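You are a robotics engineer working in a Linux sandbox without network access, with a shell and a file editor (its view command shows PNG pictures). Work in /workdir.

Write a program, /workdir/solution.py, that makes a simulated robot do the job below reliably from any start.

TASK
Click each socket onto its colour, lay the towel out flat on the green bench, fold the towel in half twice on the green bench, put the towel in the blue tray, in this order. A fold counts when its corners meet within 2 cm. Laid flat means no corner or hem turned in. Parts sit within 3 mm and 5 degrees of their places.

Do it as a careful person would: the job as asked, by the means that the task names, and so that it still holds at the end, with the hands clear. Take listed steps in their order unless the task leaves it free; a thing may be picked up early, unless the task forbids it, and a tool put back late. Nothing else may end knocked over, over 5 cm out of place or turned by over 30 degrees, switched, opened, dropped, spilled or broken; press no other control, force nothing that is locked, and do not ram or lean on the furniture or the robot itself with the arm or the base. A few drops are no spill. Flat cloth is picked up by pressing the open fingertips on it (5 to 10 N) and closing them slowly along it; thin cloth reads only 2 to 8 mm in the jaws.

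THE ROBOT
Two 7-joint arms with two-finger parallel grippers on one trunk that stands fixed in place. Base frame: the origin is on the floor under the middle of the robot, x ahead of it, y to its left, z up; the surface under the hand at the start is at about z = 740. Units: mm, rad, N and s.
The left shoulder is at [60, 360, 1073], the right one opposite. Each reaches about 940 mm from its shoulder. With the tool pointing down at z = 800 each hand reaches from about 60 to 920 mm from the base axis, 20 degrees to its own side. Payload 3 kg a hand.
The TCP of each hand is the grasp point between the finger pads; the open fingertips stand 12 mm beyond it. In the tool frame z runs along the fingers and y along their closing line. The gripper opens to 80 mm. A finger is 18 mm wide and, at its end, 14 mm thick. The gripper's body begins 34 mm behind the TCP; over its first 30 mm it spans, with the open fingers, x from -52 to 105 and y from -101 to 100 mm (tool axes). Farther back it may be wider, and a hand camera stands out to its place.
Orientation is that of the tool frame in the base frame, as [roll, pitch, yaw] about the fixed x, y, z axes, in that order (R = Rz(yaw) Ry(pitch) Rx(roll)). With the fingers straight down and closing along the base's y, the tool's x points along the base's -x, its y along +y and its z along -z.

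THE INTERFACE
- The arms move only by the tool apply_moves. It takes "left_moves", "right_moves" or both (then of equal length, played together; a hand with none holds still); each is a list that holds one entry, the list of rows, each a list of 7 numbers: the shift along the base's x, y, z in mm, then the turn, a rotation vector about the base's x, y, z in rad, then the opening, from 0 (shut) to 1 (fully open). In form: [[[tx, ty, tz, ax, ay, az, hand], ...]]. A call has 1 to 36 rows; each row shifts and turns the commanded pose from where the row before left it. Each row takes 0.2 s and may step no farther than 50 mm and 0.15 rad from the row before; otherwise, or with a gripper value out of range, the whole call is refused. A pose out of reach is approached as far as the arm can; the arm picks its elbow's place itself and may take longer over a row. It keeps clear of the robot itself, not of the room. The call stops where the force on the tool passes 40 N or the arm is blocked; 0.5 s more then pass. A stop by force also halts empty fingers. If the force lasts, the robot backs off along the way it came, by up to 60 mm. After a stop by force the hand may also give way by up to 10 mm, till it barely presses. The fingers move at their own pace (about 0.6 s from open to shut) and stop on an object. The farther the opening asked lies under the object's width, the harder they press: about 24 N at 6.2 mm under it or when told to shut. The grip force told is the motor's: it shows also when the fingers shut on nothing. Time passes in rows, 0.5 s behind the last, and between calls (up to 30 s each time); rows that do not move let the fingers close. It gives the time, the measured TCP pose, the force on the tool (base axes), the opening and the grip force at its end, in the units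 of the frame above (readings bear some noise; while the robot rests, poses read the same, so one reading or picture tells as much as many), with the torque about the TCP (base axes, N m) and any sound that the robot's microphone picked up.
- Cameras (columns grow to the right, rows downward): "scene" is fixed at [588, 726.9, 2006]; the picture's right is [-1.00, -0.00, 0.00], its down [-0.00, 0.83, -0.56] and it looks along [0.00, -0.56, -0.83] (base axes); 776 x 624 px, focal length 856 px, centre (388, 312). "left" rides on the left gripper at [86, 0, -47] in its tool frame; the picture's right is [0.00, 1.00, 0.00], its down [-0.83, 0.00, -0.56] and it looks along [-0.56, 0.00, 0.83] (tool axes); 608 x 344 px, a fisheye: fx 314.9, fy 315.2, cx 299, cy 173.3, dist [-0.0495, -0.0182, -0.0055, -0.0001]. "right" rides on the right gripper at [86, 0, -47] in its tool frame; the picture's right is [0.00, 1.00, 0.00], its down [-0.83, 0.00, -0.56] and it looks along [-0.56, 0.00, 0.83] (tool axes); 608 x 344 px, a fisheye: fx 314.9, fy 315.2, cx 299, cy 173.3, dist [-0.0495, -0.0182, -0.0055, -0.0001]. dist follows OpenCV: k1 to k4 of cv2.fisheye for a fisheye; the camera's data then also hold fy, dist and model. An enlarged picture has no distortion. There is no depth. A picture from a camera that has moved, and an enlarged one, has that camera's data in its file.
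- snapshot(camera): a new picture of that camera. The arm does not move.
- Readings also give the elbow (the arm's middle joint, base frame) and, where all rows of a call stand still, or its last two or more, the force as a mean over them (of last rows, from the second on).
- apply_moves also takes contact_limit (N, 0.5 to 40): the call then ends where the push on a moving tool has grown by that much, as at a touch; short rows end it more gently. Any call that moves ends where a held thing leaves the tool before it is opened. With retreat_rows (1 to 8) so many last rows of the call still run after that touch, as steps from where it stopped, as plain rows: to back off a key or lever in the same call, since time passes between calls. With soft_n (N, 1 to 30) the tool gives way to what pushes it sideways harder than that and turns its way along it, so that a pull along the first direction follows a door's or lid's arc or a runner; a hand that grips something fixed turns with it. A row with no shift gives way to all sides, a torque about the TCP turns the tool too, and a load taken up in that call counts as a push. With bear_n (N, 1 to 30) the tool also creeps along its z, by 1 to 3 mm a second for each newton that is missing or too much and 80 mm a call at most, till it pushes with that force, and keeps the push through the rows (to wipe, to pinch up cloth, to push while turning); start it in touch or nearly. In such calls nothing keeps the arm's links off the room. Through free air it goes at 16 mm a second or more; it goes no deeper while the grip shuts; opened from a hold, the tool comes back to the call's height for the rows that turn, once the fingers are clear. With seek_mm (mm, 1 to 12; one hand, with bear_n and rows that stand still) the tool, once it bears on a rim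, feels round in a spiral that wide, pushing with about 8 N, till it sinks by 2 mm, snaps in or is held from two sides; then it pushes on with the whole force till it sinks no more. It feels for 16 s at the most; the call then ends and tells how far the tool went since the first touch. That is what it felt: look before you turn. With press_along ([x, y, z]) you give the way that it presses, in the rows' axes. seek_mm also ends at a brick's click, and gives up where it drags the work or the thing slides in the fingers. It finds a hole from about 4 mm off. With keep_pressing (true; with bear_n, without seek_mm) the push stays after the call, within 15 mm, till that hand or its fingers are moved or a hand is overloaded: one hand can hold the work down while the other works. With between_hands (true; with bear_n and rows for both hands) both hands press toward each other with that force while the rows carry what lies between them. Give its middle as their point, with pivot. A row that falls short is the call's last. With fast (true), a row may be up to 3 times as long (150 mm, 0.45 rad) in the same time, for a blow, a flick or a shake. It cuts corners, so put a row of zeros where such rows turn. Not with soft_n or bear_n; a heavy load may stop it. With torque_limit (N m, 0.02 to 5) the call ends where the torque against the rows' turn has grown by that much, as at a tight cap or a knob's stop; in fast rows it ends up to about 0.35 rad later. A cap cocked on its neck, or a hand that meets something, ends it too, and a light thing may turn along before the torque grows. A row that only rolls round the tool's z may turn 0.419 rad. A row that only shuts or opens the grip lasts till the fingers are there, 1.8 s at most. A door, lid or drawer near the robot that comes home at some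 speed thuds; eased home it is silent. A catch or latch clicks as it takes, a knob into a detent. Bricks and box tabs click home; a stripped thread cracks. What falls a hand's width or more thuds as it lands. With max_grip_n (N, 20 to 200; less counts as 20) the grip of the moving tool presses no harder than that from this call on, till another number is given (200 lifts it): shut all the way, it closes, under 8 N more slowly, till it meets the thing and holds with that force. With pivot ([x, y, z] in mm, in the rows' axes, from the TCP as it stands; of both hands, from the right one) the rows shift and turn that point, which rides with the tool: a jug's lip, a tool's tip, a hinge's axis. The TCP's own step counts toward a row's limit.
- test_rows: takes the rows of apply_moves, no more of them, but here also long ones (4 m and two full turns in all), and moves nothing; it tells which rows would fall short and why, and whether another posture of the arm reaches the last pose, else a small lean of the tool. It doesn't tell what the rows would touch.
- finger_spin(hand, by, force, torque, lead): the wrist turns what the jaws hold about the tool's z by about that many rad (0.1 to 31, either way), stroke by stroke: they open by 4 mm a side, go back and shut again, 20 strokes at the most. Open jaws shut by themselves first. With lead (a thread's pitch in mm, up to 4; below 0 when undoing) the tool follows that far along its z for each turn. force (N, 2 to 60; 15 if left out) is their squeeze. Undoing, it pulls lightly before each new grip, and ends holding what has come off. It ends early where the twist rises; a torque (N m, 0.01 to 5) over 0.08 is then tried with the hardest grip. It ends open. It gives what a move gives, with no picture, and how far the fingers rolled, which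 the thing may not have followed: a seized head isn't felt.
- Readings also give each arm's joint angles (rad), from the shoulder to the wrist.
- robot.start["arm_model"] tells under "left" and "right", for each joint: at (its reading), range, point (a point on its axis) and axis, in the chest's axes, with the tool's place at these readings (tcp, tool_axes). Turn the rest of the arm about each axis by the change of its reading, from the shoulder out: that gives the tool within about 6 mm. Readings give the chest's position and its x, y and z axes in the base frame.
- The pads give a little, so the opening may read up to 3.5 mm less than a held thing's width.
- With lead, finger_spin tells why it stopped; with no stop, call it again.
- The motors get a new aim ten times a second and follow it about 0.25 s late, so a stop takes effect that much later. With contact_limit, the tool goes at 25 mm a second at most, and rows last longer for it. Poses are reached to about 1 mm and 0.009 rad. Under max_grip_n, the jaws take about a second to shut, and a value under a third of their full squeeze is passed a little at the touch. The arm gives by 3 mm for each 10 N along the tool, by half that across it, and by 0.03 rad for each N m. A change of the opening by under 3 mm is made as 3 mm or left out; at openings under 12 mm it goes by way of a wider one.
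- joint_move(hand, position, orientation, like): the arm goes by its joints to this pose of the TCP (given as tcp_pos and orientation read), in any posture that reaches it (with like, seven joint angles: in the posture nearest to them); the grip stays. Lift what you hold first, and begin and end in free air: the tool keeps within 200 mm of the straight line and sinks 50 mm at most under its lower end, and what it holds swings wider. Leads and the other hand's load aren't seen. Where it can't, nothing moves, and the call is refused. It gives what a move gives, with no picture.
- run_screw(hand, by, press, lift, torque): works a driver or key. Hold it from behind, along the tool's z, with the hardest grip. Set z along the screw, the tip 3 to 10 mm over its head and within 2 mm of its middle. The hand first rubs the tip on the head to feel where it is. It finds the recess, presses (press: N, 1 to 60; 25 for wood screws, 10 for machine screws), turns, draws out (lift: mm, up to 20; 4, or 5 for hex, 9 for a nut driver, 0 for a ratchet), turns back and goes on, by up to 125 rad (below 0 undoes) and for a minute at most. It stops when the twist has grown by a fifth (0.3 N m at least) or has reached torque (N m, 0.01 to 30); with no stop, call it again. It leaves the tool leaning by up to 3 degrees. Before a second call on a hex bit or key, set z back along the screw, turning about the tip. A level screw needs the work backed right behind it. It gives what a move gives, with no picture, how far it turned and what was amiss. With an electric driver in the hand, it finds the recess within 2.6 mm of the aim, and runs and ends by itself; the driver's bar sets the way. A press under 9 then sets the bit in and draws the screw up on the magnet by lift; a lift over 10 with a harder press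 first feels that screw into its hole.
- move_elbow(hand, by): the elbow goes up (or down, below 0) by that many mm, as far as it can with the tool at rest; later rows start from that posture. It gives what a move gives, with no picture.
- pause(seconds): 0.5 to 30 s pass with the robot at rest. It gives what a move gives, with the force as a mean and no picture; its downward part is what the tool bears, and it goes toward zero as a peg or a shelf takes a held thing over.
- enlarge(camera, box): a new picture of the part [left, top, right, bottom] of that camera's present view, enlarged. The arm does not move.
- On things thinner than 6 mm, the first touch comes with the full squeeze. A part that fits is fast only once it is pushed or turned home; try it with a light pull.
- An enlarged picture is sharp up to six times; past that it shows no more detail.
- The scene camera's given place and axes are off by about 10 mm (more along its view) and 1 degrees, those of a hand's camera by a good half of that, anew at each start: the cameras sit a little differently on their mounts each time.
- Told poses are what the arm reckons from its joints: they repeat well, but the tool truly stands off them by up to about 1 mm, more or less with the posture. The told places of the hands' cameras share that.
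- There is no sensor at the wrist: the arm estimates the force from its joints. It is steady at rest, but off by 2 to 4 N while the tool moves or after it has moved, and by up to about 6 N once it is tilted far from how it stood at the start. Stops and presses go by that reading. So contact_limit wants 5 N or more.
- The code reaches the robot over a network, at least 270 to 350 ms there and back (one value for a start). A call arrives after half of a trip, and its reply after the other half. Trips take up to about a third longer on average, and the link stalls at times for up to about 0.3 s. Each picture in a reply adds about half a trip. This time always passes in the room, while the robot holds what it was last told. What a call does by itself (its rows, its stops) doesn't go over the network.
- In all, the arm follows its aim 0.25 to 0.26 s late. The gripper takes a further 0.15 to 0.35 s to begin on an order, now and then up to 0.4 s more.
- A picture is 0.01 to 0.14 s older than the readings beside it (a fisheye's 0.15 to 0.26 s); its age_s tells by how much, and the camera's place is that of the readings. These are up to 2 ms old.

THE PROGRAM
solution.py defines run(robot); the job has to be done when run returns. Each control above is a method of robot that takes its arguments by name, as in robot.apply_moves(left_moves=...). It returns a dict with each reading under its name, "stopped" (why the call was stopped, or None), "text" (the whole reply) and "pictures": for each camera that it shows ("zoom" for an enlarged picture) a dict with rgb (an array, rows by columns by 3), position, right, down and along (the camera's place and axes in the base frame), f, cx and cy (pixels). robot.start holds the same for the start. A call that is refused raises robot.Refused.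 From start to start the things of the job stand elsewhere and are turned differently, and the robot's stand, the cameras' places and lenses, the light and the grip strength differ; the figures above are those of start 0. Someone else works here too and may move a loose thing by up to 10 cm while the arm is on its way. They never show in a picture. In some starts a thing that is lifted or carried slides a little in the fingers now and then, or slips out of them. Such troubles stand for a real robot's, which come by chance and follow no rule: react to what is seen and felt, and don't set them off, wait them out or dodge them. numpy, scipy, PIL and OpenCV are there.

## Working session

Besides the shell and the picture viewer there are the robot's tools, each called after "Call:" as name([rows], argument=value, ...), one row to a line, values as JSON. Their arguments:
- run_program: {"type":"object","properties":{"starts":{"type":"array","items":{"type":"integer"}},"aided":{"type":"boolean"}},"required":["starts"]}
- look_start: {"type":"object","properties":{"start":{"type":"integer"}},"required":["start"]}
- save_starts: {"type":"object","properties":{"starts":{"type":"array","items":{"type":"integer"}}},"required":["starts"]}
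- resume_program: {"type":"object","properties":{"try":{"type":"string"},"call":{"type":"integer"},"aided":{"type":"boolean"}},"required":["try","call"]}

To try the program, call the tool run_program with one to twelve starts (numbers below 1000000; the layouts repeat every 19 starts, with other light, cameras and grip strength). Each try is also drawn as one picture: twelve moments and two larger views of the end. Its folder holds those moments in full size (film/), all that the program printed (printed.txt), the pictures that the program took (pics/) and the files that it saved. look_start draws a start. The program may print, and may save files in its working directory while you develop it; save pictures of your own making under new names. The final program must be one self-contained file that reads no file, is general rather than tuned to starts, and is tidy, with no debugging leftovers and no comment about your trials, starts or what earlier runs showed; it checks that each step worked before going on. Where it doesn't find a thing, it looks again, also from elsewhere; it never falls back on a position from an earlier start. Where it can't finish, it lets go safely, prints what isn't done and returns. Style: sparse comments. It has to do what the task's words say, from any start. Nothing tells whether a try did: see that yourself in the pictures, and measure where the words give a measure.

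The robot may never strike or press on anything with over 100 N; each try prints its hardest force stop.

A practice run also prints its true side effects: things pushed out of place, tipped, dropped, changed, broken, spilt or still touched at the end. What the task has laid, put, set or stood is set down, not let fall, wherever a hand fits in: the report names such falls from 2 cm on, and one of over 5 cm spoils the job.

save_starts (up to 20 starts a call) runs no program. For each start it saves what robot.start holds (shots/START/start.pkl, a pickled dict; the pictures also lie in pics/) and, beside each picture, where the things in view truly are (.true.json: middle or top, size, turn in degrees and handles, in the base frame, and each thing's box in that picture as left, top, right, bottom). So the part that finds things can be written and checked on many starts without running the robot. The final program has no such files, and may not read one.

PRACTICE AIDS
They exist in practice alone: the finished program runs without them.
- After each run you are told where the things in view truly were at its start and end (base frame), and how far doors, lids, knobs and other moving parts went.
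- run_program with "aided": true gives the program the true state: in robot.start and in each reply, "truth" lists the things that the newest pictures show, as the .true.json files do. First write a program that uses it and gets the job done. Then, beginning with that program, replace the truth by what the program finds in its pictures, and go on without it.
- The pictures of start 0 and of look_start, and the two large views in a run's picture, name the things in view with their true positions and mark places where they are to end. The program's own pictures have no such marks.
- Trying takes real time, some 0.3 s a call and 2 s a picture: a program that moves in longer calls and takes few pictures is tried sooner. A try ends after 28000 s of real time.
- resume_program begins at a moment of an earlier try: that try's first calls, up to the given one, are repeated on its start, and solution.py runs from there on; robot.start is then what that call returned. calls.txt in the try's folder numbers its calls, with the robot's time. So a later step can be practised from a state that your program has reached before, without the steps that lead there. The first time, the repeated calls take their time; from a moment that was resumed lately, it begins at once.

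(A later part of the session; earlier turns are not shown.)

```bash
cd /workdir; cat src/60_socket_job.py
```

```text
# ---------------------------------------------------------------- clicking the sockets on

GRIP_HEIGHT = 22.0
CARRY = PAD_LEVEL + LENGTH + 40
PRESS = 27.0
FEW_STANCES = ((0, 0.1, 330), (0, 0, 160), (-0.9, -0.2, 240), (-1.7, 0.3, 180), (-1.4, 0.1, 350))
MANY_STANCES = ((0, 0, 360), (0.7, 0.5, 260), (0.8, 0, 135), (0, 0, 135), (-0.8, 0, 135), (-1.6, 0, 135),
                (-2.3, 0, 135), (-1.57, 0.55, 260), (-1.2, 0, 360))


class SocketJob:
    def __init__(self, arms):
        self.arms = arms
        self.hand = self.main_hand = self.rail = self.board = None
        self.loose, self.seated, self.perched = {}, set(), set()
        self.mistaken = []

    def run(self):
        self.calibrate()
        tries = np.zeros(8)
        for _ in range(20):
            if self.arms.clock > GIVE_UP / 2:
                break
            try:
                self.survey()
                if len(self.seated) == 8:
                    return
                for colour in sorted(self.perched):
                    self.press_home(colour)
                while self.loose:
                    colour = min(self.loose, key=lambda c: (tries[c] + 2 * (not self.loose[c].stands), -self.rail.seat(c)[0]))
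                    tries[colour] += 1
                    if tries[colour] > 14:
                        raise Trouble("a socket will not go on")
                    self.handle(self.loose[colour])
            except Trouble as trouble:
                note("TROUBLE", trouble)
                self.let_go()
        self.survey()
        if len(self.seated) < 8:
            raise Trouble("sockets not clicked on: " + ", ".join(COLOURS[c] for c in range(8) if c not in self.seated))

    # -- looking

    def find_rail(self):
        arms = self.arms
        for ahead, aside in ((0, 0), (220, 0), (100, 200), (100, -150)):
            arms.move({h: [(at(arms.tcp(h), max(arms.tcp(h)[2], BENCH + 150)),),
                           (at((430 + ahead, (280 + aside) * SIDE[h]), BENCH + 360), tool(0, 0.35), 80)] for h in HANDS})
            views = [arms.look(h, at(arms.tcp(h) + [90, 0, 0], BENCH), 300) for h in HANDS]
            self.rail, pads = spot_rail(views, Grid([200, -750], [1100, 750], 3.0), np.radians(np.arange(0, 360, 2.0)))
            note("spotted", self.rail.p, pads)
            if pads > 3.8:
                self.hand = self.main_hand = self.main_hand or ("left" if self.rail.p[1] > -100 else "right")
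                self.find_board(views)
                return
        raise Trouble("the socket rail was not found")

    def find_board(self, views):
        grid = Grid(self.rail.p - 420, self.rail.p + 420, 3.0)
        evidence = seen = 0
        for view in views:
            rgb, free = view.flatten(grid, BOARD)
            hue, sat, val = hue_sat_val(rgb)
            wood = ramp(np.abs(hue - 38), 16, 10) * ramp(sat, 0.28, 0.36)
            evidence += (np.maximum(ramp(sat, 0.24, 0.17), wood) * ramp(val, 0.2, 0.3) - bench_likeness(rgb)) * free
            seen += free
        evidence = evidence / np.maximum(seen, 1) * ~grid.paint(self.rail.outline(3))
        self.board, score = grid.find_rectangle(evidence, np.array([170.0, 90.0]), np.radians(np.arange(-45, 46, 1.5)))
        note("board", self.board.middle, self.board.angle * 57.3, score)

    def views_of(self, hand, point, stances, breadth=0.6, offsets=((0, 0, 0),)):
        """Pictures of a place from several (yaw, pitch, distance) stances."""
        views = []
        for yaw, pitch, distance in stances:
            p, axes = self.arms.viewpoint(hand, point, yaw * SIDE[hand], pitch, distance)
            here = self.arms.tcp(hand)
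            self.arms.move({hand: [(at(here, max(here[2], CARRY)),), (at(p, max(p[2], CARRY)), axes), (p,)]})
            views += [self.arms.look(hand, point + offset, breadth * distance) for offset in offsets]
        return views

    def calibrate(self):
        """Works out how the hand cameras truly sit, from pictures of the rail; it has to lie still meanwhile."""
        arms = self.arms
        for _ in range(3):
            arms.mounts.update({hand: np.zeros(6) for hand in HANDS})
            self.find_rail()
            views = []
            for hand in sorted(HANDS, key=lambda h: h == self.hand):
                arms.park(other_hand(hand))
                views += self.views_of(hand, self.rail.p, MANY_STANCES if hand == self.hand else FEW_STANCES)
            self.rail, agree = fit_rail(views, self.rail, [30, 30, 10, 0.3, 0.3, 0.3], (4, 4, 2, 1, 1), arms.mounts)
            if self.rail.up[2] > 0.9997 and abs(self.rail.p[2] - PAD_LEVEL) < 5:
                self.rail.p[2] = PAD_LEVEL
                self.rail, agree = fit_rail(views, self.rail, [30, 30, 0.02, 0.3, 0.3, 0.3], (2, 1, 1), arms.mounts)
            worst = min(rail_match([view], [self.rail])[0] for view in views)
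            note("rail", self.rail.p, self.rail.up * 57.3, agree, *[arms.mounts[h] * [1, 1, 1, 57, 57, 57] for h in HANDS], worst)
            if agree > 1500 and worst > 0.35:
                return
        if agree < 1000:
            raise Trouble("the cameras could not be checked against the rail")

    def on_stud(self, colour, height=0.0):
        return Socket(colour, self.rail.seat(colour) + height * self.rail.up, self.rail.up)

    def track_rail(self, views, afresh=False, held=None):
        """Fits the rail to pictures, leaving out what the sockets hide; tells whether it is plainly there.

        Afresh, it may lie anywhere near and at another tilt; otherwise it has only slid a little.
        """
        rail = self.rail
        if afresh:
            grid = Grid(rail.p - 320, rail.p + 320, 2.0)
            seen, _ = spot_rail(views, grid, heading(rail.axes[:, 0]) + np.radians(np.arange(-60, 61)))
            rails = [rail, match_rail(views, rail, 6, False), match_rail(views, seen, 15, True)]
            rail = rails[(rail_match(views, rails) + [0.06, 0.04, 0]).argmax()]
        saved = [view.free.copy() for view in views]
        for view in views:
            for socket in [Socket(c, rail.seat(c), rail.up) for c in self.seated | self.perched] + ([held] if held else []):
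                view.hide(socket.hull(1.5))
        if afresh:
            rail, agree = fit_rail(views, rail, [9, 9, 3, 0.2, 0.2, 0.1], (3, 3, 2, 1))
            if rail.up[2] > 0.9997 and abs(rail.p[2] - PAD_LEVEL) < 3:
                level = Rail(at(rail.p, PAD_LEVEL), rot([0, 0, heading(rail.axes[:, 0])]))
                rail, agree = fit_rail(views, level, [9, 9, 0.02, 1e-4, 1e-4, 0.1], (2, 1))
        else:
            rail, agree = fit_rail(views, match_rail(views, rail, 8, False), [5, 5, 0.02, 1e-4, 1e-4, 0.01], (3, 1.5, 1))
        match = rail_match(views, [rail])[0]
        for view, free in zip(views, saved):
            view.free = free
        note("track", rail.p - self.rail.p, rail.up * 57.3, agree, match)
        if agree > 14 * len(views) and match > 0.55:
            self.rail = rail
            return True
        return False

    def survey(self):
        """Finds the rail, the board and every socket afresh."""
        self.use(self.main_hand)
        for turn in (0, 0.3, -0.3):
            middle = at((2 * self.board.middle + self.rail.p[:2]) / 3 + [0, 30 * SIDE[self.hand]], BOARD)
            stances = [(yaw + turn, 0.05, 350) for yaw in (0, -0.8, -1.57)]
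            views = self.views_of(self.hand, middle, stances, 0.47, ((-105, 0, 0), (105, 0, 0)))
            if self.track_rail(views, afresh=True):
                break
            self.find_rail()
            self.arms.park(other_hand(self.hand))
        else:
            raise Trouble("the socket rail was lost")
        self.arms.straighten(self.hand)
        self.find_board(views)
        self.loose, self.seated, self.perched = {}, set(), set()
        for colour in range(8):
            self.judge(views, colour)
        self.find_loose(views, Grid(middle - 330, middle + 330, 1.5))
        for offset in ((0, 250), (250, 100), (0, -300), (250, -200), (250, 350), (-150, 0)):
            if self.missing():
                centre = middle + [offset[0], offset[1] * SIDE[self.hand], 0]
                views = self.views_of(self.hand, centre, ((0, 0, 350), (-0.9, 0, 350)), 0.47, ((-105, 0, 0), (105, 0, 0)))
                self.find_loose(views, Grid(centre - 280, centre + 280, 1.5))
        if self.missing():
            views = self.views_of(self.hand, self.rail.p, stances, 0.3, ((-85, 0, 0), (85, 0, 0)))
            self.hide_fitted(views)
            for colour in self.missing():
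                self.pick_likeliest(views, colour, self.rail.place([[x, 0, 0] for x in (STUDS[colour], *range(-150, 151, 30))]), True)

    def missing(self):
        return sorted(set(range(8)) - self.seated - self.perched - set(self.loose))

    def judge(self, views, colour):
        """Notes whether a socket is clicked on its stud, only perched on it, or not there."""
        middles = np.array([self.on_stud(colour, h).middle for h in np.arange(-4, 13, 0.5)])
        socket = best_socket(views, colour, middles, self.rail.up[None], 0.5)
        height = (socket.foot - self.rail.seat(colour)) @ self.rail.up
        note("judge", COLOURS[colour], height, socket.score)
        self.seated.discard(colour)
        self.perched.discard(colour)
        if socket.score > LIKELY:
            (self.seated if height < 2.2 else self.perched).add(colour)

    def hide_fitted(self, views):
        for view in views:
            for colour in self.seated | self.perched:
                view.hide(self.on_stud(colour).hull(1))
            view.fields.clear()

    def find_loose(self, views, grid):
        for view in views:
            view.hide(self.rail.hull())
        self.hide_fitted(views)
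        for colour in self.missing():
            allowed = ~grid.paint(self.rail.outline(3))
            for socket in self.loose.values():
                allowed &= np.linalg.norm(grid.xy - socket.middle[:2], axis=2) > 20
            peaks = [grid.peaks(hint * allowed, 7, 25) for hint in socket_hints(views, grid, colour)]
            self.pick_likeliest(views, colour, [xy for rank in zip_longest(*peaks) for xy in rank if xy is not None])

    def pick_likeliest(self, views, colour, spots, on_rail=False):
        """Notes the best match round these spots; places that have proved wrong count for less."""
        best = Socket(colour, np.zeros(3), UP)
        for rank, xy in enumerate(spots):
            if best.score < (CERTAIN if rank < 4 or on_rail else LIKELY + 0.1):
                socket = socket_near(views, colour, xy, [xy[2]] if on_rail else self.grounds(xy), on_rail)
                doubts = sum(s.colour == colour and norm(s.middle - socket.middle) < 25 for s in self.mistaken)
                socket.score -= 0.08 * (not socket.stands) + 0.1 * min(doubts, 2)
                best = max(best, socket, key=lambda s: s.score)
        note("found", COLOURS[colour], best.foot, best.axis, best.score, on_rail)
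        if best.score > LIKELY:
            self.loose[colour] = best

    def grounds(self, xy):
        outside = self.board.outside(xy)
        return [BOARD] * int(outside < 20) + [BENCH] * int(outside > -20)

    # -- planning

    def obstacles(self, without):
        board = Grid(self.board.middle - 200, self.board.middle + 200, 5.0).points(BOARD).reshape(-1, 3)
        rail = self.rail.place([[x, y, 0 if y else STUD_HEIGHT] for x in np.linspace(-1, 1, 67) * RAIL[0]
                                for y in (-RAIL[1], -12, 0, 12, RAIL[1])])
        sockets = [s for s in self.loose.values() if s.colour != without] + [self.on_stud(c) for c in self.seated | self.perched]
        rims = [np.linspace(s.hull()[::2], s.hull()[1::2], 5).reshape(-1, 3) for s in sockets]
        return np.concatenate([board[self.board.outside(board) < 0] - 2.5 * UP, rail] + rims)

    def grasps(self, hand, socket, others, to_stand):
        """Poses in which to take a socket, the most direct first: so as to stand it up, or else to lay it elsewhere."""
        options = []
        if abs(socket.axis[2]) > 0.7:
            if socket.stands != to_stand:
                return []
            pitches = (0, 0.3, -0.3, 0.55, -0.55) if socket.stands else (-0.6,)
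            for yaw, pitch, higher in product(np.arange(-np.pi, np.pi, 0.15), pitches, (0, 4)):
                cost = 0.6 * abs(wrap(yaw + 0.3 * SIDE[hand])) + 0.3 * higher + 8 * abs(pitch) + 2 * (pitch != 0)
                options.append((cost, socket.middle + (GRIP_HEIGHT - LENGTH / 2 + higher) * UP, tool(yaw, pitch)))
        else:
            slanted = ((-0.6, 20, np.pi), (0.87, 27, 0), (-0.45, 22, np.pi), (0.75, 27, 0))
            steep = product((0, 0.3, -0.3), (16, 8, 24), (0, np.pi))
            for (pitch, along, turn), higher in product(slanted if to_stand else steep, (0, 2)):
                p = socket.foot + along * socket.axis + (max((17.0 if pitch else 14.5) - socket.radius, 0) + higher) * UP
                options.append((len(options) * (1 if to_stand else 0.2), p, tool(heading(socket.axis) + turn, pitch)))
            by_ends = [] if to_stand else product((0, 0.3, -0.3), (0, 4, -4), (np.pi / 2, -np.pi / 2))
            for pitch, aside, turn in by_ends:
                p = socket.middle + at(aside * across(socket.axis), max((17.0 if pitch else 14.5) - socket.radius, 0))
                options.append((len(options) * 0.2 + 5, p, tool(heading(socket.axis) + turn, pitch)))
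        rated = []
        for cost, p, axes in options:
            room = clearance(p, axes, socket.span(axes[:, 1]) + 10, others[np.linalg.norm(others - p, axis=1) < 150])
            if room > 0 and wrist_angle(hand, p, lean_and_yaw(hand, p, axes)[3])[1] < 2.95:
                rated.append((cost + 2 * max(5 - room, 0), p, axes))
        return [option[1:] for option in sorted(rated, key=lambda option: option[0])]

    def use(self, hand):
        if hand != self.hand:
            self.arms.park(self.hand)
            self.hand = hand

    def choose_grasp(self, socket):
        """The best grasp in reach; the other hand steps in where the main one has none."""
        others = self.obstacles(socket.colour)
        for to_stand, hand in product((True, False), (self.main_hand, other_hand(self.main_hand))):
            tested = []
            for p, axes in self.grasps(hand, socket, others, to_stand):
                if (len(tested) < 30 and all(norm(rotvec(axes @ other.T)) > 0.1 + 0.15 * socket.stands for other in tested)
                        and in_reach(hand, p, axes, -35)):
                    tested.append(axes)
                    self.use(hand)
                    if self.arms.reaches(hand, *self.approach(p, axes), (p,), (p - at(12 * way(bearing(hand, p)), 0),)):
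                        return p, axes, to_stand
        raise Trouble(f"no way to take the {COLOURS[socket.colour]} socket")

    def approach(self, p, axes, opening=None):
        hover = p - 45 * axes[:, 2]
        high = max(hover[2], CARRY + 10)
        here = self.arms.tcp(self.hand)
        return (at(here, max(here[2], high)),), (at(hover, high), axes, opening), (hover,)

    # -- handling

    def handle(self, socket):
        p, axes, to_stand = self.choose_grasp(socket)
        arms, hand = self.arms, self.hand
        note("##", COLOURS[socket.colour], p, lean_and_yaw(hand, p, axes), hand, to_stand)
        span = socket.span(axes[:, 1])
        opening = span + 10
        arms.go(hand, *self.approach(p, axes, opening + 20))
        view = arms.look(hand, socket.middle, 45)
        seen = refine_socket([view], socket, 5)
        note("close", seen.middle - socket.middle, seen.axis, seen.score)
        if seen.score < LIKELY:
            self.mistaken.append(socket)
            raise Trouble("the socket is not where it was")
        axes = rot(turn_between(socket.axis, seen.axis)) @ axes
        p = p + seen.middle - socket.middle
        arms.go(hand, (p - 28 * axes[:, 2], axes, opening + 4), step=20)
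        if arms.move({hand: [(p - 20 * axes[:, 2], None, opening), (p,)]}, step=5, contact_limit=9):
            raise Trouble("the fingers met something")
        arms.grip([hand], [0] * 3)
        if abs(arms.width(hand) - span + 0.5) > 3:
            raise Trouble("the socket is not in the fingers")
        del self.loose[socket.colour]
        p, axes = arms.pose(hand)
        axis = unit(seen.axis @ axes * ([0, 1, 0] if span == LENGTH else [1, 0, 1]))
        held = Socket(socket.colour, (seen.middle - p) @ axes * [1, 0, 1] - LENGTH / 2 * axis, axis)
        arms.go(hand, (p + 12 * UP,), (at(p, CARRY + 10),), step=30)
        if held.axis[2] < -0.97 and hand == self.main_hand:
            self.click_on(held)
        else:
            self.set_down(held, to_stand)

    def in_hand(self, held):
        """Looks how the held socket (given in the tool's frame) now sits in the fingers."""
        p, axes = self.arms.pose(self.hand)
        view = self.arms.look(self.hand, p + axes @ held.middle, 32)
        fits = []
        for turning in (range(1), range(-4, 5)):
            best = Socket(held.colour, p + axes @ held.foot, axes @ held.axis)
            for slide, turn, sharpness in ((1.5, 0.1, 0.7), (0.5, 0.035, 0.3)):
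                steps = np.array([best.axis * along + np.cross(best.axis, axes[:, 1]) * aside
                                  for along in range(-6, 7) for aside in (-1, 0, 1)]) * slide
                turns = np.array([rot(axes[:, 1] * k * turn) @ best.axis for k in turning])
                best = best_socket([view], held.colour, best.middle + steps, turns, sharpness)
            fits.append(best)
        # A turn between the pads hardly shows from the camera, so it has to fit far better.
        best = fits[int(fits[1].score > 1.8 * fits[0].score)]
        seen = Socket(held.colour, (best.foot - p) @ axes, best.axis @ axes, best.score)
        note("in hand", held.foot, seen.foot, seen.axis, seen.score)
        shifted = norm(seen.foot - held.foot) > 2.5 or norm(seen.axis - held.axis) > 0.09
        return seen if shifted and seen.score > LIKELY else held

    def pose_for(self, held, foot, axis, yaw):
        """The tool pose that puts the held socket's foot at a place, with its axis along the given one."""
        axes = rot(turn_between(UP, axis)) @ tool(yaw) @ rot(turn_between(held.axis, -UP))
        return foot - axes @ held.foot, axes

    def click_on(self, held):
        arms, hand, colour = self.arms, self.hand, held.colour

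        def above(height):
            return self.pose_for(held, self.on_stud(colour, height).foot, self.rail.up, self.rail_yaw())

        def offset():
            return (arms.tcp(hand) - above(0)[0]) @ self.rail.axes

        def find_stud():
            p, axes = arms.pose(hand)
            view = arms.look(hand, self.rail.seat(colour) - 15 * at(way(self.rail_yaw()), 0), 75)
            return self.track_rail([view], held=Socket(colour, p + axes @ held.foot, axes @ held.axis))

        for attempt in range(5):
            if norm(offset()[:2]) > 10:
                arms.go(hand, (at(above(50)[0], max(above(50)[0][2], CARRY + 10)), above(0)[1]), above(26))
            else:
                arms.go(hand, above(32), above(26), step=15)
            held = self.in_hand(held)
            if held.axis[2] > -0.96 or held.foot[2] < 16:
                break
            if not find_stud():
                self.refind_rail()
                continue
            for height in (6, 4.5, 3, 2):
                arms.move({hand: above(STUD_HEIGHT + height)}, step=10)
                if norm(offset()[:2]) < 0.45:
                    break
            arms.move({hand: above(-1)}, step=2, contact_limit=7)
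            snapped = self.snapped()
            note("touch at", offset())
            for seek in ({}, {"seek_mm": 4.0}, {})[attempt > 0:]:
                if not snapped:
                    arms.grip([hand], [0] * (2 if seek else 4), bear_n=PRESS if seek or offset()[2] < 8.7 else 14,
                              press_along=[float(x) for x in -self.rail.up], **seek)
                    snapped = self.snapped()
                    note("pressed to", offset(), seek, snapped)
            if offset()[2] < -2:
                arms.move({hand: (arms.tcp(hand) - offset()[2] * self.rail.up,)}, step=3)
            if not snapped:
                find_stud()
                held = self.in_hand(held)
                note("pressed at", offset())
            if snapped or norm(offset()[:2]) < 2.5 and offset()[2] < 6.5 and arms.pose(hand)[1] @ held.axis @ self.rail.up > 0.985:
                self.release(held, arms.tcp(hand) + 45 * self.rail.up)
                self.check_seat(colour)
                if colour in self.perched:
                    self.press_home(colour)
                if colour not in self.seated:
                    raise Trouble("the socket is not on its stud")
                return
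            if attempt and offset()[2] > 10.5:
                break
        arms.rise(hand, CARRY + 10)
        self.set_down(held, True)

    def rail_yaw(self):
        return wrap(2 * heading(self.rail.axes[:, 0])) / 2

    def snapped(self):
        return any(sound in str(self.arms.now.get("heard")) for sound in ("snap", "click"))

    def refind_rail(self):
        views = self.views_of(self.hand, self.rail.p, ((-1.57, 0.2, 340), (-0.7, 0, 340), (0, 0, 340)), 0.7)
        if self.track_rail(views, afresh=True):
            self.find_board(views)

    def release(self, held, clear):
        opening = held.span() + 12
        self.arms.grip([self.hand], [opening])
        self.arms.move({self.hand: (clear, None, opening)}, step=15)

    def check_seat(self, colour):
        self.arms.grip([self.hand], [60])
        view = self.arms.look(self.hand, self.on_stud(colour).middle, 70)
        self.seated.add(colour)
        self.track_rail([view])
        self.judge([view], colour)

    def press_home(self, colour):
        """Pushes a perched socket down with the shut fingertips."""
        arms, hand, up = self.arms, self.hand, self.rail.up
        axes = rot(turn_between(UP, up)) @ tool(self.rail_yaw())
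        top = self.rail.seat(colour) + (LENGTH + 12.5) * up
        arms.go(hand, *self.approach(top + 15 * up, axes, 4), (top + 15 * up,))
        arms.move({hand: (top - 2 * up,)}, step=2, contact_limit=6)
        arms.grip([hand], [4] * 8, bear_n=30)
        arms.go(hand, (top + 12 * up,), (top + 25 * up,), step=4)
        self.check_seat(colour)

    def free_places(self, held, to_stand):
        """Where and how turned the held socket can be set down with room to take it again, the handiest first."""
        others = self.obstacles(held.colour)
        tall = others[others[:, 2] > BOARD]
        main, side = self.main_hand, SIDE[self.main_hand]
        best = self.rail.p[:2] + [0, 110 * side]
        spots = Grid(self.board.middle - 200, self.board.middle + 200, 20.0).xy.reshape(-1, 2)
        spots = spots[(self.board.outside(spots) < -28) & (np.linalg.norm(spots - [60, 360 * side], axis=1) > 340)]
        room = np.array([np.linalg.norm(tall[:, :2] - xy, axis=1).min() for xy in spots])
        spots = spots[np.argsort(np.linalg.norm(spots - best, axis=1) + 10 * np.maximum(55 - room, 0))]

        def suits(place, yaw):
            return (np.linalg.norm(tall - place.middle, axis=1).min() > held.radius + 16
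                    and clearance(*self.pose_for(held, place.foot, place.axis, yaw), held.span() + 14, tall) > 6
                    and (to_stand or any(in_reach(main, *pose, 20) for pose in self.grasps(main, place, others, True)[:2])))

        yaws = [-0.8, -1.57, 0, -2.3, 0.8, 1.57, -3.1] if held.axis[0] < 0 else [0, -1.57, 1.57, -0.8, 0.8, -2.3, -3.1]
        for yaw in np.array(yaws) * SIDE[self.hand]:
            axis = UP if to_stand else unit(at(tool(yaw) @ held.axis, 0))
            places = (Socket(held.colour, at(xy, BOARD + (LENGTH / 2 if to_stand else held.radius)) - LENGTH / 2 * axis, axis)
                      for xy in spots)
            yield from ((place, yaw) for place in islice((place for place in places if suits(place, yaw)), 0, 12, 4))

    def set_down(self, held, to_stand):
        arms, hand = self.arms, self.hand
        for place, yaw in self.free_places(held, to_stand):
            p, axes = self.pose_for(held, place.foot, place.axis, yaw)
            if arms.reaches(hand, (at(p, CARRY + 25), axes), (p,), (p - 45 * axes[:, 2],)):
                break
        else:
            raise Trouble("no room to set a socket down")
        arms.go(hand, (at(arms.tcp(hand), CARRY + 25),), (at(p, CARRY + 25), axes))
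        arms.go(hand, (p + 25 * UP, axes), (p + 12 * UP,), step=20)
        arms.move({hand: (p - 14 * UP,)}, step=2, contact_limit=5)
        note("set down", arms.tcp(hand) - p)
        self.release(held, arms.tcp(hand) - 40 * axes[:, 2] + 10 * UP)
        arms.grip([hand], [80])
        self.use(self.main_hand)
        views = self.views_of(self.hand, place.middle, ((0, 0, 210), (-1.2, 0, 210)), 0.3)
        socket = socket_near(views, held.colour, place.middle, [BOARD])
        note("stands", socket.foot, socket.axis, socket.score)
        if socket.score < LIKELY:
            raise Trouble("the socket did not stay where it was set")
        self.loose[held.colour] = socket

    def let_go(self):
        """Gets the hand empty and clear after a mishap."""
        arms, hand = self.arms, self.hand
        p, axes = arms.pose(hand)
        if arms.opening[hand] < 1 and arms.width(hand) > 8:
            arms.move({hand: (at(p, max(p[2] - 20, BENCH + 60)),)}, step=10, contact_limit=6)
            arms.move({hand: (at(p, BENCH + 12),)}, step=3, contact_limit=6)
        arms.grip([hand], [min(max(arms.opening[hand], arms.width(hand) + 10), 80)])
        arms.move({hand: (arms.tcp(hand) - 35 * axes[:, 2],)}, step=15)
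        arms.rise(hand, CARRY + 30)
        arms.grip([hand], [80])
```

```bash
cd /workdir; sed -n 296,348p src/80_towel_job.py; cat src/90_run.py src/10_head.py
```

```text
                final, strain = wrist_angle(hand, self.middle + [0, 150 * SIDE[hand]], yaw + turn)
                strains.append(strain + abs(final - yaw - turn))
                for station, t in zip(stations, np.linspace(0, 1, 7)):
                    station[hand] = (at(middle + t * (at(self.middle, 0) - middle), TOUCH + (HANG - TOUCH) * np.sqrt(t))
                                     + SIDE[hand] * (1 + t * shrink) * rot(t * swing * UP) @ half, tool(yaw + t * turn))
                stations[0][hand] = (p, axes)
            if max(strains) < 2.4 and self.possible(stations[0], *map(ease, stations[1:]), opening=PINCH):
                plans.append((max(strains), stations))
        return plans and (min(plans, key=lambda plan: plan[0])[1], lay)

    def spread(self, towel, tangled):
        """Takes the towel by what seem to be neighbouring corners, or else by one tip, and lays it down afresh."""
        tips = towel.tips()
        in_vain = [xy for share, xy in self.tried[-10:] if abs(share - towel.share) < 0.04]
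        worth = {tip: np.sqrt(tip.crisp) + 0.15 * self.chance.random() - 0.35 * sum(norm(tip.xy - xy) < 50 for xy in in_vain)
                 for tip in tips}

        def merit(pair):
            line = pair[0].xy - pair[1].xy
            length = norm(line)
            return worth[pair[0]] + worth[pair[1]] + (length / 350 if length < TOWEL + 18 else 0) + 0.15 * line[1] / length

        pairs = [pair for pair in permutations(tips, 2) if norm(pair[0].xy - pair[1].xy) > 170 and (pair[0].xy - pair[1].xy)[1] > -90]
        pairs = sorted(pairs, key=merit, reverse=True)[:0 if tangled else 6]
        nearly_flat = towel.share > 0.85 and towel.is_oblong(0, TOWEL, TOWEL, 60, 60)
        if nearly_flat and (towel.share > 0.96 or len(in_vain) < 4):
            near = towel.facing([-1, 0])
            pairs.insert(0, (towel.corner_tip(near), towel.corner_tip(near + 1)))
        for pair in pairs:
            plan = self.plan_spread(towel, dict(zip(HANDS, pair)), 70 if nearly_flat else 42)
            if plan:
                note("## spread", plan[1], [(t.xy, t.crisp, label(self, t)) for t in pair])
                self.tried += [(towel.share, tip.xy) for tip in pair]
                return self.lay_by_two(*plan)
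        for tip in sorted(tips, key=worth.get, reverse=True):
            for hand, run in product(sorted(HANDS, key=lambda h: -SIDE[h] * tip.xy[1]), (42, -42)):
                for p, axes, _ in self.hem_grasps(hand, tip, run):
                    note("## by one", hand, tip.xy, tip.crisp, label(self, tip))
                    self.tried.append((towel.share, tip.xy))
                    self.hover({hand: (p, axes)}, PINCH)
                    self.touch({hand: (p, axes)}, PINCH)
                    self.pinch({hand: (p, axes)}, PINCH)
                    return self.lay_by_one(hand)
        self.drag(towel, self.middle - towel.middle)

    def lay_by_two(self, stations, lay):
        """Lifts the towel by two places, pulls it taut and draws it onto the bench.

        If it seems to hang by one hem, it is drawn in over the bench's edge, which keeps the other from turning under.
        """
        arms = self.arms
        self.hover(stations[0], PINCH)
        self.touch(stations[0], PINCH)


# ---------------------------------------------------------------- the job

def run(robot):
    arms = Arms(robot)
    sockets = SocketJob(arms)
    try:
        sockets.run()
    except Trouble as trouble:
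        print(f"Not done: the sockets ({trouble}) and the towel.")
    else:
        towel = TowelJob(arms, sockets.rail, sockets.board)
        for name, step in (("the towel", towel.run), ("putting the tray back", towel.return_tray)):
            try:
                step()
            except Trouble as trouble:
                print(f"Not done: {name} ({trouble}).")
    arms.park(*HANDS)
"""Clicks the sockets onto their rail, then spreads the towel, folds it twice and lays it in the tray.

Units are mm, rad and N in the robot's base frame.
"""
from itertools import count, islice, permutations, product, zip_longest

import cv2
import numpy as np
from scipy.ndimage import gaussian_filter1d, minimum_filter1d
from scipy.optimize import least_squares
from scipy.spatial.transform import Rotation

HANDS = ("left", "right")
SIDE = {"left": 1, "right": -1}
BENCH = 740.0
GIVE_UP = 3000.0
UP = np.array([0.0, 0.0, 1.0])
DOWN = np.diag([-1.0, 1.0, -1.0])
SQUARE = np.array([[1.0, 1], [-1, 1], [-1, -1], [1, -1]])


class Trouble(Exception):
    """A step did not work out; it may be tried again."""


def other_hand(hand):
    return HANDS[hand == "left"]


def rot(vector):
    return Rotation.from_rotvec(vector).as_matrix()


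def rotvec(matrix):
    return Rotation.from_matrix(matrix).as_rotvec()


def tool(yaw=0.0, pitch=0.0):
    """Fingers down, turned by yaw; a positive pitch lifts the camera."""
    return rot([0, 0, yaw]) @ rot([0, pitch, 0]) @ DOWN


def norm(v):
    return float(np.linalg.norm(v))


def unit(v):
    v = np.asarray(v, float)
    return v / (np.linalg.norm(v, axis=-1, keepdims=True) + 1e-12)


def at(xy, z):
    return np.array([xy[0], xy[1], z], float)


def heading(v):
    return float(np.arctan2(v[1], v[0]))


def way(angle):
    return np.array([np.cos(angle), np.sin(angle)])


def across(v):
    return np.array([-v[1], v[0]])


def wrap(angle):
    return (angle + np.pi) % (2 * np.pi) - np.pi


def frame_along(z, x=(1.0, 0.0, 0.0)):
    """A frame with the given z axis whose x axis is as near to x as can be."""
    z = unit(z)
    y = np.cross(z, x)
    if norm(y) < 1e-6:
        y = np.cross(z, [0, 1.0, 0])
    y = unit(y)
    return np.column_stack([np.cross(y, z), y, z])


def turn_between(a, b):
    """The least turn, as a rotation vector, that takes direction a to direction b."""
    return unit(np.cross(a, b)) * np.arccos(np.clip(a @ b, -1, 1))


def box_corners(low, high):
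    return np.array([[x, y, z] for x in (low[0], high[0]) for y in (low[1], high[1]) for z in (low[2], high[2])], float)
```

```bash
cd /workdir; cat src/50_arms.py src/70_cloth.py src/75_tray.py
```

```text
# ---------------------------------------------------------------- the arms

def bearing(hand, p):
    return heading([p[0] - 60, p[1] - 360 * SIDE[hand]])


def wrist_angle(hand, p, yaw):
    """The yaw as the wrist would turn to it, and how far that is from the middle of its range."""
    middle = bearing(hand, p) - 0.785 * SIDE[hand]
    return middle + wrap(yaw - middle), abs(wrap(yaw - middle))


def lean_and_yaw(hand, p, axes):
    lean = turn_between(-UP, axes[:, 2])
    return np.r_[lean, wrist_angle(hand, p, heading(-(rot(-lean) @ axes)[:, 0]))[0]]


def skeleton(hand, p, axes):
    """Balls (x, y, z, radius) that stand for an arm with its elbow up, and how far its wrist is from its shoulder."""
    shoulder = np.array([60.0, 360 * SIDE[hand], 1073])
    flange = p - 207 * axes[:, 2]
    wrist = flange + 88 * unit(np.cross(axes[:, 2], np.cross(shoulder - flange, axes[:, 2])))
    span = norm(wrist - shoulder)
    along = np.clip((span ** 2 + 327 ** 2 - 393 ** 2) / (2 * span), -327, 327)
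    frame = frame_along(wrist - shoulder, UP)
    elbow = shoulder + frame @ [np.sqrt(327 ** 2 - along ** 2), 0, along]
    limbs = ((p + axes @ [0, -75, -65], p + axes @ [0, 75, -65], 32), (p, p + axes @ [85, 0, -80], 30),
             (p - 130 * axes[:, 2], p - 230 * axes[:, 2], 55), (flange, wrist, 62), (wrist, elbow, 72), (elbow, shoulder, 70))
    return np.concatenate([np.c_[np.linspace(a, b, 8), [radius] * 8] for a, b, radius in limbs]), span


def in_reach(hand, p, axes, margin=0.0):
    return 228 + margin < skeleton(hand, p, axes)[1] < 703 - margin


def eased(hand, p, axes):
    """The pose, leaned as little as will do, so that the wrist is neither too far from the shoulder nor too near."""
    hinge = at(across(way(bearing(hand, p))), 0)
    for lean in sorted(np.arange(-0.7, 0.71, 0.05), key=abs):
        if 245 < skeleton(hand, p, rot(lean * hinge) @ axes)[1] < 690:
            return p, rot(lean * hinge) @ axes
    return p, axes


def arms_apart(poses):
    """The least distance between the arms at these poses."""
    a, b = (skeleton(hand, *poses[hand][:2])[0] for hand in HANDS)
    return (np.linalg.norm(a[:, None, :3] - b[:, :3], axis=2) - a[:, 3:] - b[:, 3]).min()


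def clearance(p, axes, opening, obstacles):
    """The least distance of the gripper from the bench and from a cloud of points."""
    gap = opening / 2
    boxes = np.array([[[-9, gap, -20], [9, gap + 15, 12.5]], [[-13, gap, -34], [13, gap + 30, -17]],
                      [[-24, 0, -150], [24, 102, -34]], [[-52, 0, -150], [-24, 50, -49]],
                      [[24, 0, -150], [96, 30, -50]], [[24, 0, -150], [106, 30, -62]]])
    local = (obstacles - p) @ axes
    local[:, 1] = np.abs(local[:, 1])
    outside = np.maximum(np.maximum(boxes[:, :1] - local, local - boxes[:, 1:]), 0)
    corners = np.concatenate([box_corners(low * [1, 0, 1] - high * [0, 1, 0], high) for low, high in boxes])
    return min(np.linalg.norm(outside, axis=2).min(initial=99), (p + corners @ axes.T)[:, 2].min() - BENCH + 3)


class Arms:
    """Both arms and the cameras. A goal is (position, axes, opening in mm); None or nothing keeps what is."""

    def __init__(self, robot):
        self.robot, self.now = robot, robot.start
        self.opening = {hand: min(80.0, self.width(hand)) for hand in HANDS}
        self.mounts = {camera: np.zeros(6) for camera in ("scene",) + HANDS}
        self.eyes = {}
        for hand in HANDS:
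            p, axes = self.pose(hand)
            eye, eye_axes = camera_pose(robot.start["pictures"][hand])
            self.eyes[hand] = (axes.T @ (eye - p), axes.T @ eye_axes)

    @property
    def clock(self):
        return self.now["clock"]

    def pose(self, hand):
        return self.tcp(hand), Rotation.from_euler("xyz", self.now[hand + "_orientation"]).as_matrix()

    def tcp(self, hand):
        return np.array(self.now[hand + "_tcp_pos"], float)

    def width(self, hand):
        return self.now[hand + "_gripper_width"]

    def plan(self, goals, step):
        goals = {hand: g if isinstance(g, list) else [g] for hand, g in goals.items()}
        state = {hand: (*self.pose(hand), self.opening[hand]) for hand in goals}
        rows = {hand: [] for hand in goals}
        for legs in zip(*goals.values()):
            spans, steps = {}, 1
            for hand, leg in zip(goals, legs):
                old = state[hand]
                new = state[hand] = tuple(o if n is None else n for o, n in zip(old, (*leg, None, None, None)))
                a, b = lean_and_yaw(hand, *old[:2]), lean_and_yaw(hand, *new[:2])
                spans[hand] = (new[0] - old[0], a, b)
                steps = max(steps, norm(new[0] - old[0]) / step, (norm(b[:3] - a[:3]) + abs(b[3] - a[3])) / 0.14)
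            steps = int(np.ceil(steps))
            for hand, (shift, a, b) in spans.items():
                turns = [rot(q[:3]) @ tool(q[3]) for q in np.linspace(a, b, steps + 1)]
                rows[hand] += [[*shift / steps, *rotvec(s @ r.T), state[hand][2] / 80] for r, s in zip(turns, turns[1:])]
        return rows

    def play(self, rows, **options):
        """Plays the rows; gives the reason if they were stopped."""
        for first in range(0, len(next(iter(rows.values()))), 36):
            part = {hand: [[float(x) for x in row] for row in r[first:first + 36]] for hand, r in rows.items()}
            self.now = self.robot.apply_moves(**{hand + "_moves": [r] for hand, r in part.items()}, **options)
            self.opening.update({hand: 80 * r[-1][6] for hand, r in part.items()})
            if self.now["stopped"]:
                return self.now["stopped"]
        return None

    def move(self, goals, step=45.0, **options):
        return self.play(self.plan(goals, step), **options)

    def go(self, hand, *goals, step=45.0):
        """A move of one hand that has to arrive."""
        self.travel({hand: list(goals)}, step)

    def travel(self, goals, step=45.0):
        ends = {hand: [goal[0] for goal in legs if goal[0] is not None][-1] for hand, legs in goals.items()}
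        for _ in range(2):
            stopped = self.move(goals, step)
            miss = max(norm(self.tcp(hand) - end) for hand, end in ends.items())
            if stopped or miss < 3 or miss > 20:
                break
            goals = {hand: (end,) for hand, end in ends.items()}
        if stopped or miss > 6:
            raise Trouble(f"a hand did not get through: {stopped or 'out of reach'}")

    def grip(self, hands, openings, **options):
        return self.play({hand: [[0] * 6 + [o / 80] for o in openings] for hand in hands}, **options)

    def wait(self, seconds):
        self.now = self.robot.pause(seconds=seconds)

    def reaches(self, hand, *goals):
        """Whether the last goal is in reach by way of the others."""
        steps = np.array(self.plan({hand: list(goals)}, 45.0)[hand])
        rows = []
        for part in np.array_split(steps, min(len(steps), 36)):
            turn = np.linalg.multi_dot([np.eye(3)] + [rot(row[3:6]) for row in part[::-1]])
            rows.append([float(x) for x in (*part[:, :3].sum(0), *rotvec(turn), 1)])
        try:
            return "would fall short" not in self.robot.test_rows(**{hand + "_moves": [rows]})["text"]
        except self.robot.Refused:
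            return False

    def rise(self, hand, z):
        if self.tcp(hand)[2] < z:
            self.move({hand: (at(self.tcp(hand), z),)})

    def park(self, *hands):
        """Takes hands up and aside, out of each other's way."""
        self.move({hand: [(at(self.tcp(hand), max(self.tcp(hand)[2], BENCH + 150)),),
                          (at((400, 560 * SIDE[hand]), BENCH + 330), tool(), 80)] for hand in hands})

    def straighten(self, hand):
        """Brings an arm whose elbow has wandered back to the upright posture; the hand has to be in free air."""
        p, axes = self.pose(hand)
        joints, side, aim = self.now[hand + "_joint angles"], SIDE[hand], bearing(hand, p)
        elbow = skeleton(hand, p, axes)[0][39, :3]
        if norm(elbow - self.now[hand + "_elbow"]) < 60 and abs(joints[2]) < 1.2:
            return
        lean = np.arctan2((elbow[:2] - [60, 360 * side]) @ way(aim), elbow[2] - 1073) - 0.255
        like = [-side * aim, lean, 0, joints[3], 0, np.pi - lean - joints[3], side * (lean_and_yaw(hand, p, axes)[3] - aim)]
        try:
            self.now = self.robot.joint_move(hand=hand, position=p.tolist(), orientation=self.now[hand + "_orientation"],
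                                             like=[float(q) for q in like])
        except self.robot.Refused as refused:
            note("REFUSED", refused)
            self.now = self.robot.move_elbow(hand=hand, by=300)
        note("straightened", hand, np.array(joints), np.array(self.now[hand + "_joint angles"]), norm(elbow - self.now[hand + "_elbow"]))

    def viewpoint(self, hand, point, yaw, pitch, distance):
        """The pose from which the hand's camera looks straight at a point."""
        axes = tool(yaw, pitch)
        eye, eye_axes = self.eyes[hand]
        return point - axes @ (eye + distance * eye_axes[:, 2]), axes

    def look(self, camera, point, radius):
        """An enlarged picture of a ball round a point, with the fingers marked as hiding what is behind them."""
        picture = self.robot.start["pictures"][camera]
        eye, eye_axes = camera_pose(picture)
        if camera in HANDS:
            p, axes = self.pose(camera)
            eye, eye_axes = p + axes @ self.eyes[camera][0], axes @ self.eyes[camera][1]
        q = (point - eye) @ eye_axes
        off = np.arctan2(norm(q[:2]), q[2])
        off = off * (1 + picture["dist"][0] * off ** 2) if camera in HANDS else np.tan(off)
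        size = np.array(picture["rgb"].shape[1::-1])
        half = picture["f"] * np.arctan2(radius, norm(q))
        middle = np.clip([picture["cx"], picture["cy"]] + picture["f"] * off * unit(q[:2]), 10, size - 10)
        box = np.r_[np.maximum(middle - half, 0), np.minimum(middle + half, size)]
        reply = self.robot.enlarge(camera=camera, box=[int(b) for b in box])
        view = View(reply["pictures"]["zoom"], camera, self.mounts[camera])
        if camera in HANDS:
            gap, margin = self.width(camera) / 2, 0.5 if self.mounts[camera].any() else 6.0
            finger = np.r_[box_corners([-9 - margin, gap - margin, -20], [9 + margin, gap + 15 + margin, 12 + margin]),
                           box_corners([-14, gap + 10, -40], [14, gap + 36, -34])]
            for side in (1, -1):
                view.hide(p + finger * [1, side, 1] @ axes.T)
        return view


# ---------------------------------------------------------------- seeing the towel

CLOTH = BENCH + 1.5
TOWEL = 372.0


def cloth_evidence(rgb):
    """Positive on the red towel, negative on the green bench and the blue tray."""
    r, g, b = np.moveaxis(rgb, -1, 0)
    red = np.clip((r - np.maximum(g, b)) / (r + g + 12) / 0.08, -1, 1)
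    return np.where(red > 0, red * ramp((g - b) / (np.abs(r - b) + 6), 0.45, 0.3), red)


def largest_part(mask):
    outlines = cv2.findContours(np.uint8(mask), cv2.RETR_EXTERNAL, cv2.CHAIN_APPROX_NONE)[0]
    return max(outlines, key=cv2.contourArea)[:, 0] if outlines else np.zeros((1, 2), np.int32)


def even_outline(points):
    """A closed outline, anticlockwise and smoothed, with a point to each mm."""
    points = gaussian_filter1d(points, 1.5, axis=0, mode="wrap")
    if cv2.contourArea(np.float32(points), True) < 0:
        points = points[::-1]
    points = np.r_[points, points[:1]]
    run = np.r_[0, np.cumsum(np.linalg.norm(np.diff(points, axis=0), axis=1))]
    return np.column_stack([np.interp(np.arange(0, run[-1] + 1e-9), run, points[:, k]) for k in (0, 1)])


class Tip:
    """A place where the towel sticks out; crisp is the chance that it is one of the towel's own corners."""

    def __init__(self, outline, k, crisp):
        self.outline, self.xy, self.crisp = np.roll(outline, -k, 0), outline[k], crisp

    def beside(self, run):
        """The outline's point so far anticlockwise from the tip, and the way out of the towel there."""
        return self.outline[run], -across(unit(self.outline[run + 14] - self.outline[run - 14]))


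class Towel:
    """The towel's footprint: what all views agree that it covers."""

    def __init__(self, views, middle, left_out=(), z=CLOTH, reach=400):
        self.grid = grid = Grid(middle - reach, middle + reach, 1.0)
        self.maps = [view.flatten(grid, z) for view in views]
        self.evidence = np.array([np.where(free > 0.9, cloth_evidence(rgb), 0) for rgb, free in self.maps])
        covered = (self.evidence > 0.5).any(0) & ~(self.evidence < 0).any(0)
        for outline in left_out:
            covered &= ~grid.paint(outline)
        self.outline = even_outline(grid.place(largest_part(cv2.morphologyEx(np.uint8(covered), cv2.MORPH_OPEN, disc(1)))))
        self.mask = grid.paint(self.outline)
        self.share = self.mask.sum() / TOWEL ** 2
        self.middle = grid.xy[self.mask].mean(0)
        if self.share > 0.05:
            self.fit_sides()
            self.measure_lift()

    def measure_lift(self):
        """How far the views differ: along the outline, little at a flat hem; at the corners, as a rough height in mm."""
        disputed = self.grid.xy[(self.evidence > 0.3).any(0) & (self.evidence < -0.3).any(0)]
        self.curls = (np.linalg.norm(self.corners[:, None] - disputed, axis=2) < 35).sum(1) / 40
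        along = unit(np.roll(self.outline, -4, 0) - np.roll(self.outline, 4, 0))
        beyond = self.outline[:, None] - across(along.T).T[:, None] * np.arange(0.5, 14)[:, None]
        column, row = np.moveaxis(np.clip(np.round(self.grid.pixel(beyond)).astype(int), 0, len(self.mask) - 1), -1, 0)
        self.lift = np.sort((self.evidence[:, row, column] > 0).sum(2), axis=0)[-2]

    def fit_sides(self):
        """Fits four straight sides; side k runs anticlockwise from corner k to the next."""
        middle, size, degrees = cv2.minAreaRect(np.float32(self.outline))
        rough = Rectangle(middle, np.radians(degrees), np.array(size) / 2).outline()
        ways = unit(np.roll(rough, -1, 0) - rough)
        self.nearest = np.array([(self.outline - c) @ across(w) for c, w in zip(rough, ways)]).argmin(0)
        lines = []
        for k in range(4):
            points = self.outline[self.nearest == k]
            points = points if len(points) > 20 else np.linspace(rough[k], rough[(k + 1) % 4], 9)
            vx, vy, x, y = cv2.fitLine(np.float32(points), cv2.DIST_L1, 0, 0.01, 0.01).ravel()
            along = np.array([vx, vy]) * np.sign(ways[k] @ [vx, vy])
            lines.append((-across(along), np.array([x, y])) if along @ ways[k] > 0.9 else (-across(ways[k]), rough[k]))
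        self.normals = np.array([normal for normal, _ in lines], float)
        offsets = np.array([normal @ point for normal, point in lines])
        self.corners = np.array([np.linalg.solve(self.normals[[k - 1, k]], offsets[[k - 1, k]]) for k in range(4)])
        self.lengths = np.linalg.norm(np.roll(self.corners, -1, 0) - self.corners, axis=1)
        self.gaps = np.linalg.norm(self.corners[:, None] - self.outline, axis=2).min(1)
        astray = np.abs(self.outline @ self.normals.T - offsets).min(1)
        astray *= (np.linalg.norm(self.outline[:, None] - self.corners, axis=2) > np.clip(1.6 * self.gaps + 10, 45, 110)).all(1)
        self.astray = np.array([astray[self.nearest == k].max(initial=0) for k in range(4)])

    def facing(self, direction):
        """The side that looks most nearly this way."""
        return int((self.normals @ direction).argmax())

    def on_side(self, k):
        """The outline's point at the middle of a side."""
        k %= 4
        aim = (self.corners[k] + self.corners[(k + 1) % 4]) / 2
        near = self.outline[np.argsort(np.linalg.norm(self.outline - aim, axis=1))[:25]]
        return aim + self.normals[k] * np.median((near - aim) @ self.normals[k])

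    def is_oblong(self, k, length, breadth, slack, gap):
        """Whether it is a clean rectangle whose side k has this length."""
        return (np.abs(np.roll(self.lengths, -k) - [length, breadth] * 2).max() < slack
                and max(self.gaps.max(), self.astray.max()) < gap)

    def corner_tip(self, k):
        return Tip(self.outline, int(np.linalg.norm(self.outline - self.corners[k % 4], axis=1).argmin()), 1.0)

    def tips(self):
        def angles(reach):
            ahead, behind = (np.roll(self.outline, n, 0) - self.outline for n in (-reach, reach))
            return (np.arctan2(behind[:, 1], behind[:, 0]) - np.arctan2(ahead[:, 1], ahead[:, 0])) % (2 * np.pi)

        close, angle, wide = angles(8), angles(22), angles(45)
        found = []
        for k in np.flatnonzero((angle == minimum_filter1d(angle, 41, mode="wrap")) & (angle < 2.6)):
            lift = max(self.lift.take(k + side * np.arange(6, 41), mode="wrap").mean() for side in (-1, 1))
            odds = 3.8 - 2.8 * max(close[k] - 1.9, 0) - 1.1 * abs(wide[k] - 1.6) - 1.6 * np.log1p(lift)
            found.append(Tip(self.outline, k, 1 / (1 + np.exp(-odds))))
        return found

    def still_at(self, view, xy):
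        """Whether a new picture shows the outline round a place as it was."""
        rgb, free = view.flatten(self.grid, CLOTH)
        seen = (free > 0.9) & (np.linalg.norm(self.grid.xy - xy, axis=2) < 50)
        evidence = cloth_evidence(rgb[seen])
        return np.where(self.mask[seen], evidence < -0.3, evidence > 0.3).sum() < 0.13 * seen.sum() + 50


# ---------------------------------------------------------------- the tray

TRAY = np.array([130.0, 130.0])
RIM = BENCH + 30


class Tray:
    """The tray, which the right hand slides aside for the towel's sake and later back."""

    def __init__(self, arms):
        self.arms = arms
        self.place = None
        self.moved, self.turned = np.zeros(2), 0.0

    def overlook(self, xy, yaw=0.9, pitch=0.4, radius=520):
        arms = self.arms
        p, axes = arms.viewpoint("right", at(xy, BENCH), yaw, pitch, 430)
        arms.move({"right": [(at(arms.tcp("right"), max(arms.tcp("right")[2], BENCH + 150)),), (p, axes, 80)]})
        return arms.look("right", at(xy, BENCH), radius)

    def find(self, xy):
        for shift in ((0, 0), (0, -200), (200, 0), (0, 300)):
            spot = np.array(xy) + shift
            for _ in range(3):
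                view = self.overlook(spot)
                grid = Grid(spot - 420, spot + 420, 3.0)
                rgb, free = view.flatten(grid, RIM)
                place, score = grid.find_rectangle((likeness(rgb, 5) - bench_likeness(rgb)) * free, TRAY,
                                                   np.radians(np.arange(-45, 45, 1.0)))
                note("tray", place.middle, place.angle * 57.3, score)
                if score < 0.22:
                    break
                if norm(place.middle - spot) < 90 and score > 0.35:
                    self.place = place
                    return view
                spot = place.middle
        raise Trouble("the tray was not found")

    def has_strayed(self, views, grid):
        """Whether the pictures show much of the tray's blue away from its place."""
        maps = [view.flatten(grid, BENCH + 5) for view in views]
        blue = sum(likeness(rgb, 5) * free for rgb, free in maps) / (sum(free for _, free in maps) + 0.3)
        return ((blue > 0.6) & (self.place.outside(grid.xy) > 20)).sum() * grid.cell ** 2 > 3000

    def slide(self, shift, turn):
        """Slides it, then looks how far it went; tries again if that is not near enough."""
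        arms = self.arms
        goal = self.moved + shift, self.turned + turn
        for _ in range(4):
            shift, turn, before = goal[0] - self.moved, goal[1] - self.turned, self.place
            if norm(shift) < 15 and abs(turn) < 0.12:
                return
            try:
                held = self.pull(shift, turn)
            except Trouble as trouble:
                note("TROUBLE", trouble)
                held = False
            arms.grip(["right"], [26])
            arms.rise("right", RIM + 100)
            self.find(before.middle + held * shift)
            arms.straighten("right")
            if held:
                self.moved = self.moved + self.place.middle - before.middle
                self.turned += turn + wrap(4 * (self.place.angle - before.angle - turn)) / 4
        raise Trouble("the tray could not be slid into place")

    def pull(self, shift, turn):
        """Takes the tray by a wall and pulls it along; tells whether the wall was in the fingers."""
        arms, place = self.arms, self.place
        paths = []
        for normal, side in product(np.r_[place.axes.T, -place.axes.T], (1, -1)):
            arm, yaw = at(normal * (TRAY[0] - 2), 0), heading(normal) + side * np.pi / 2
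            paths.append([(at(place.middle + t * shift, RIM - 6) + rot(t * t * turn * UP) @ arm, tool(yaw + t * t * turn))
                          for t in np.linspace(0, 1, 6)])
        path = min(paths, key=lambda path: max(abs(skeleton("right", *pose)[1] - 500) / 50
                                               + wrist_angle("right", pose[0], lean_and_yaw("right", *pose)[3])[1] for pose in path))
        p, axes = path[0]
        arms.go("right", (p + 120 * UP, axes, 26), (p + 30 * UP,))
        if arms.move({"right": (p,)}, step=5, contact_limit=9):
            return False
        arms.grip(["right"], [0] * 3)
        note("wall", arms.width("right"))
        if arms.width("right") < 0.8:
            return False
        arms.move({"right": [(p + UP, axes) for p, axes in path[1:]]}, step=15)
        return True
```

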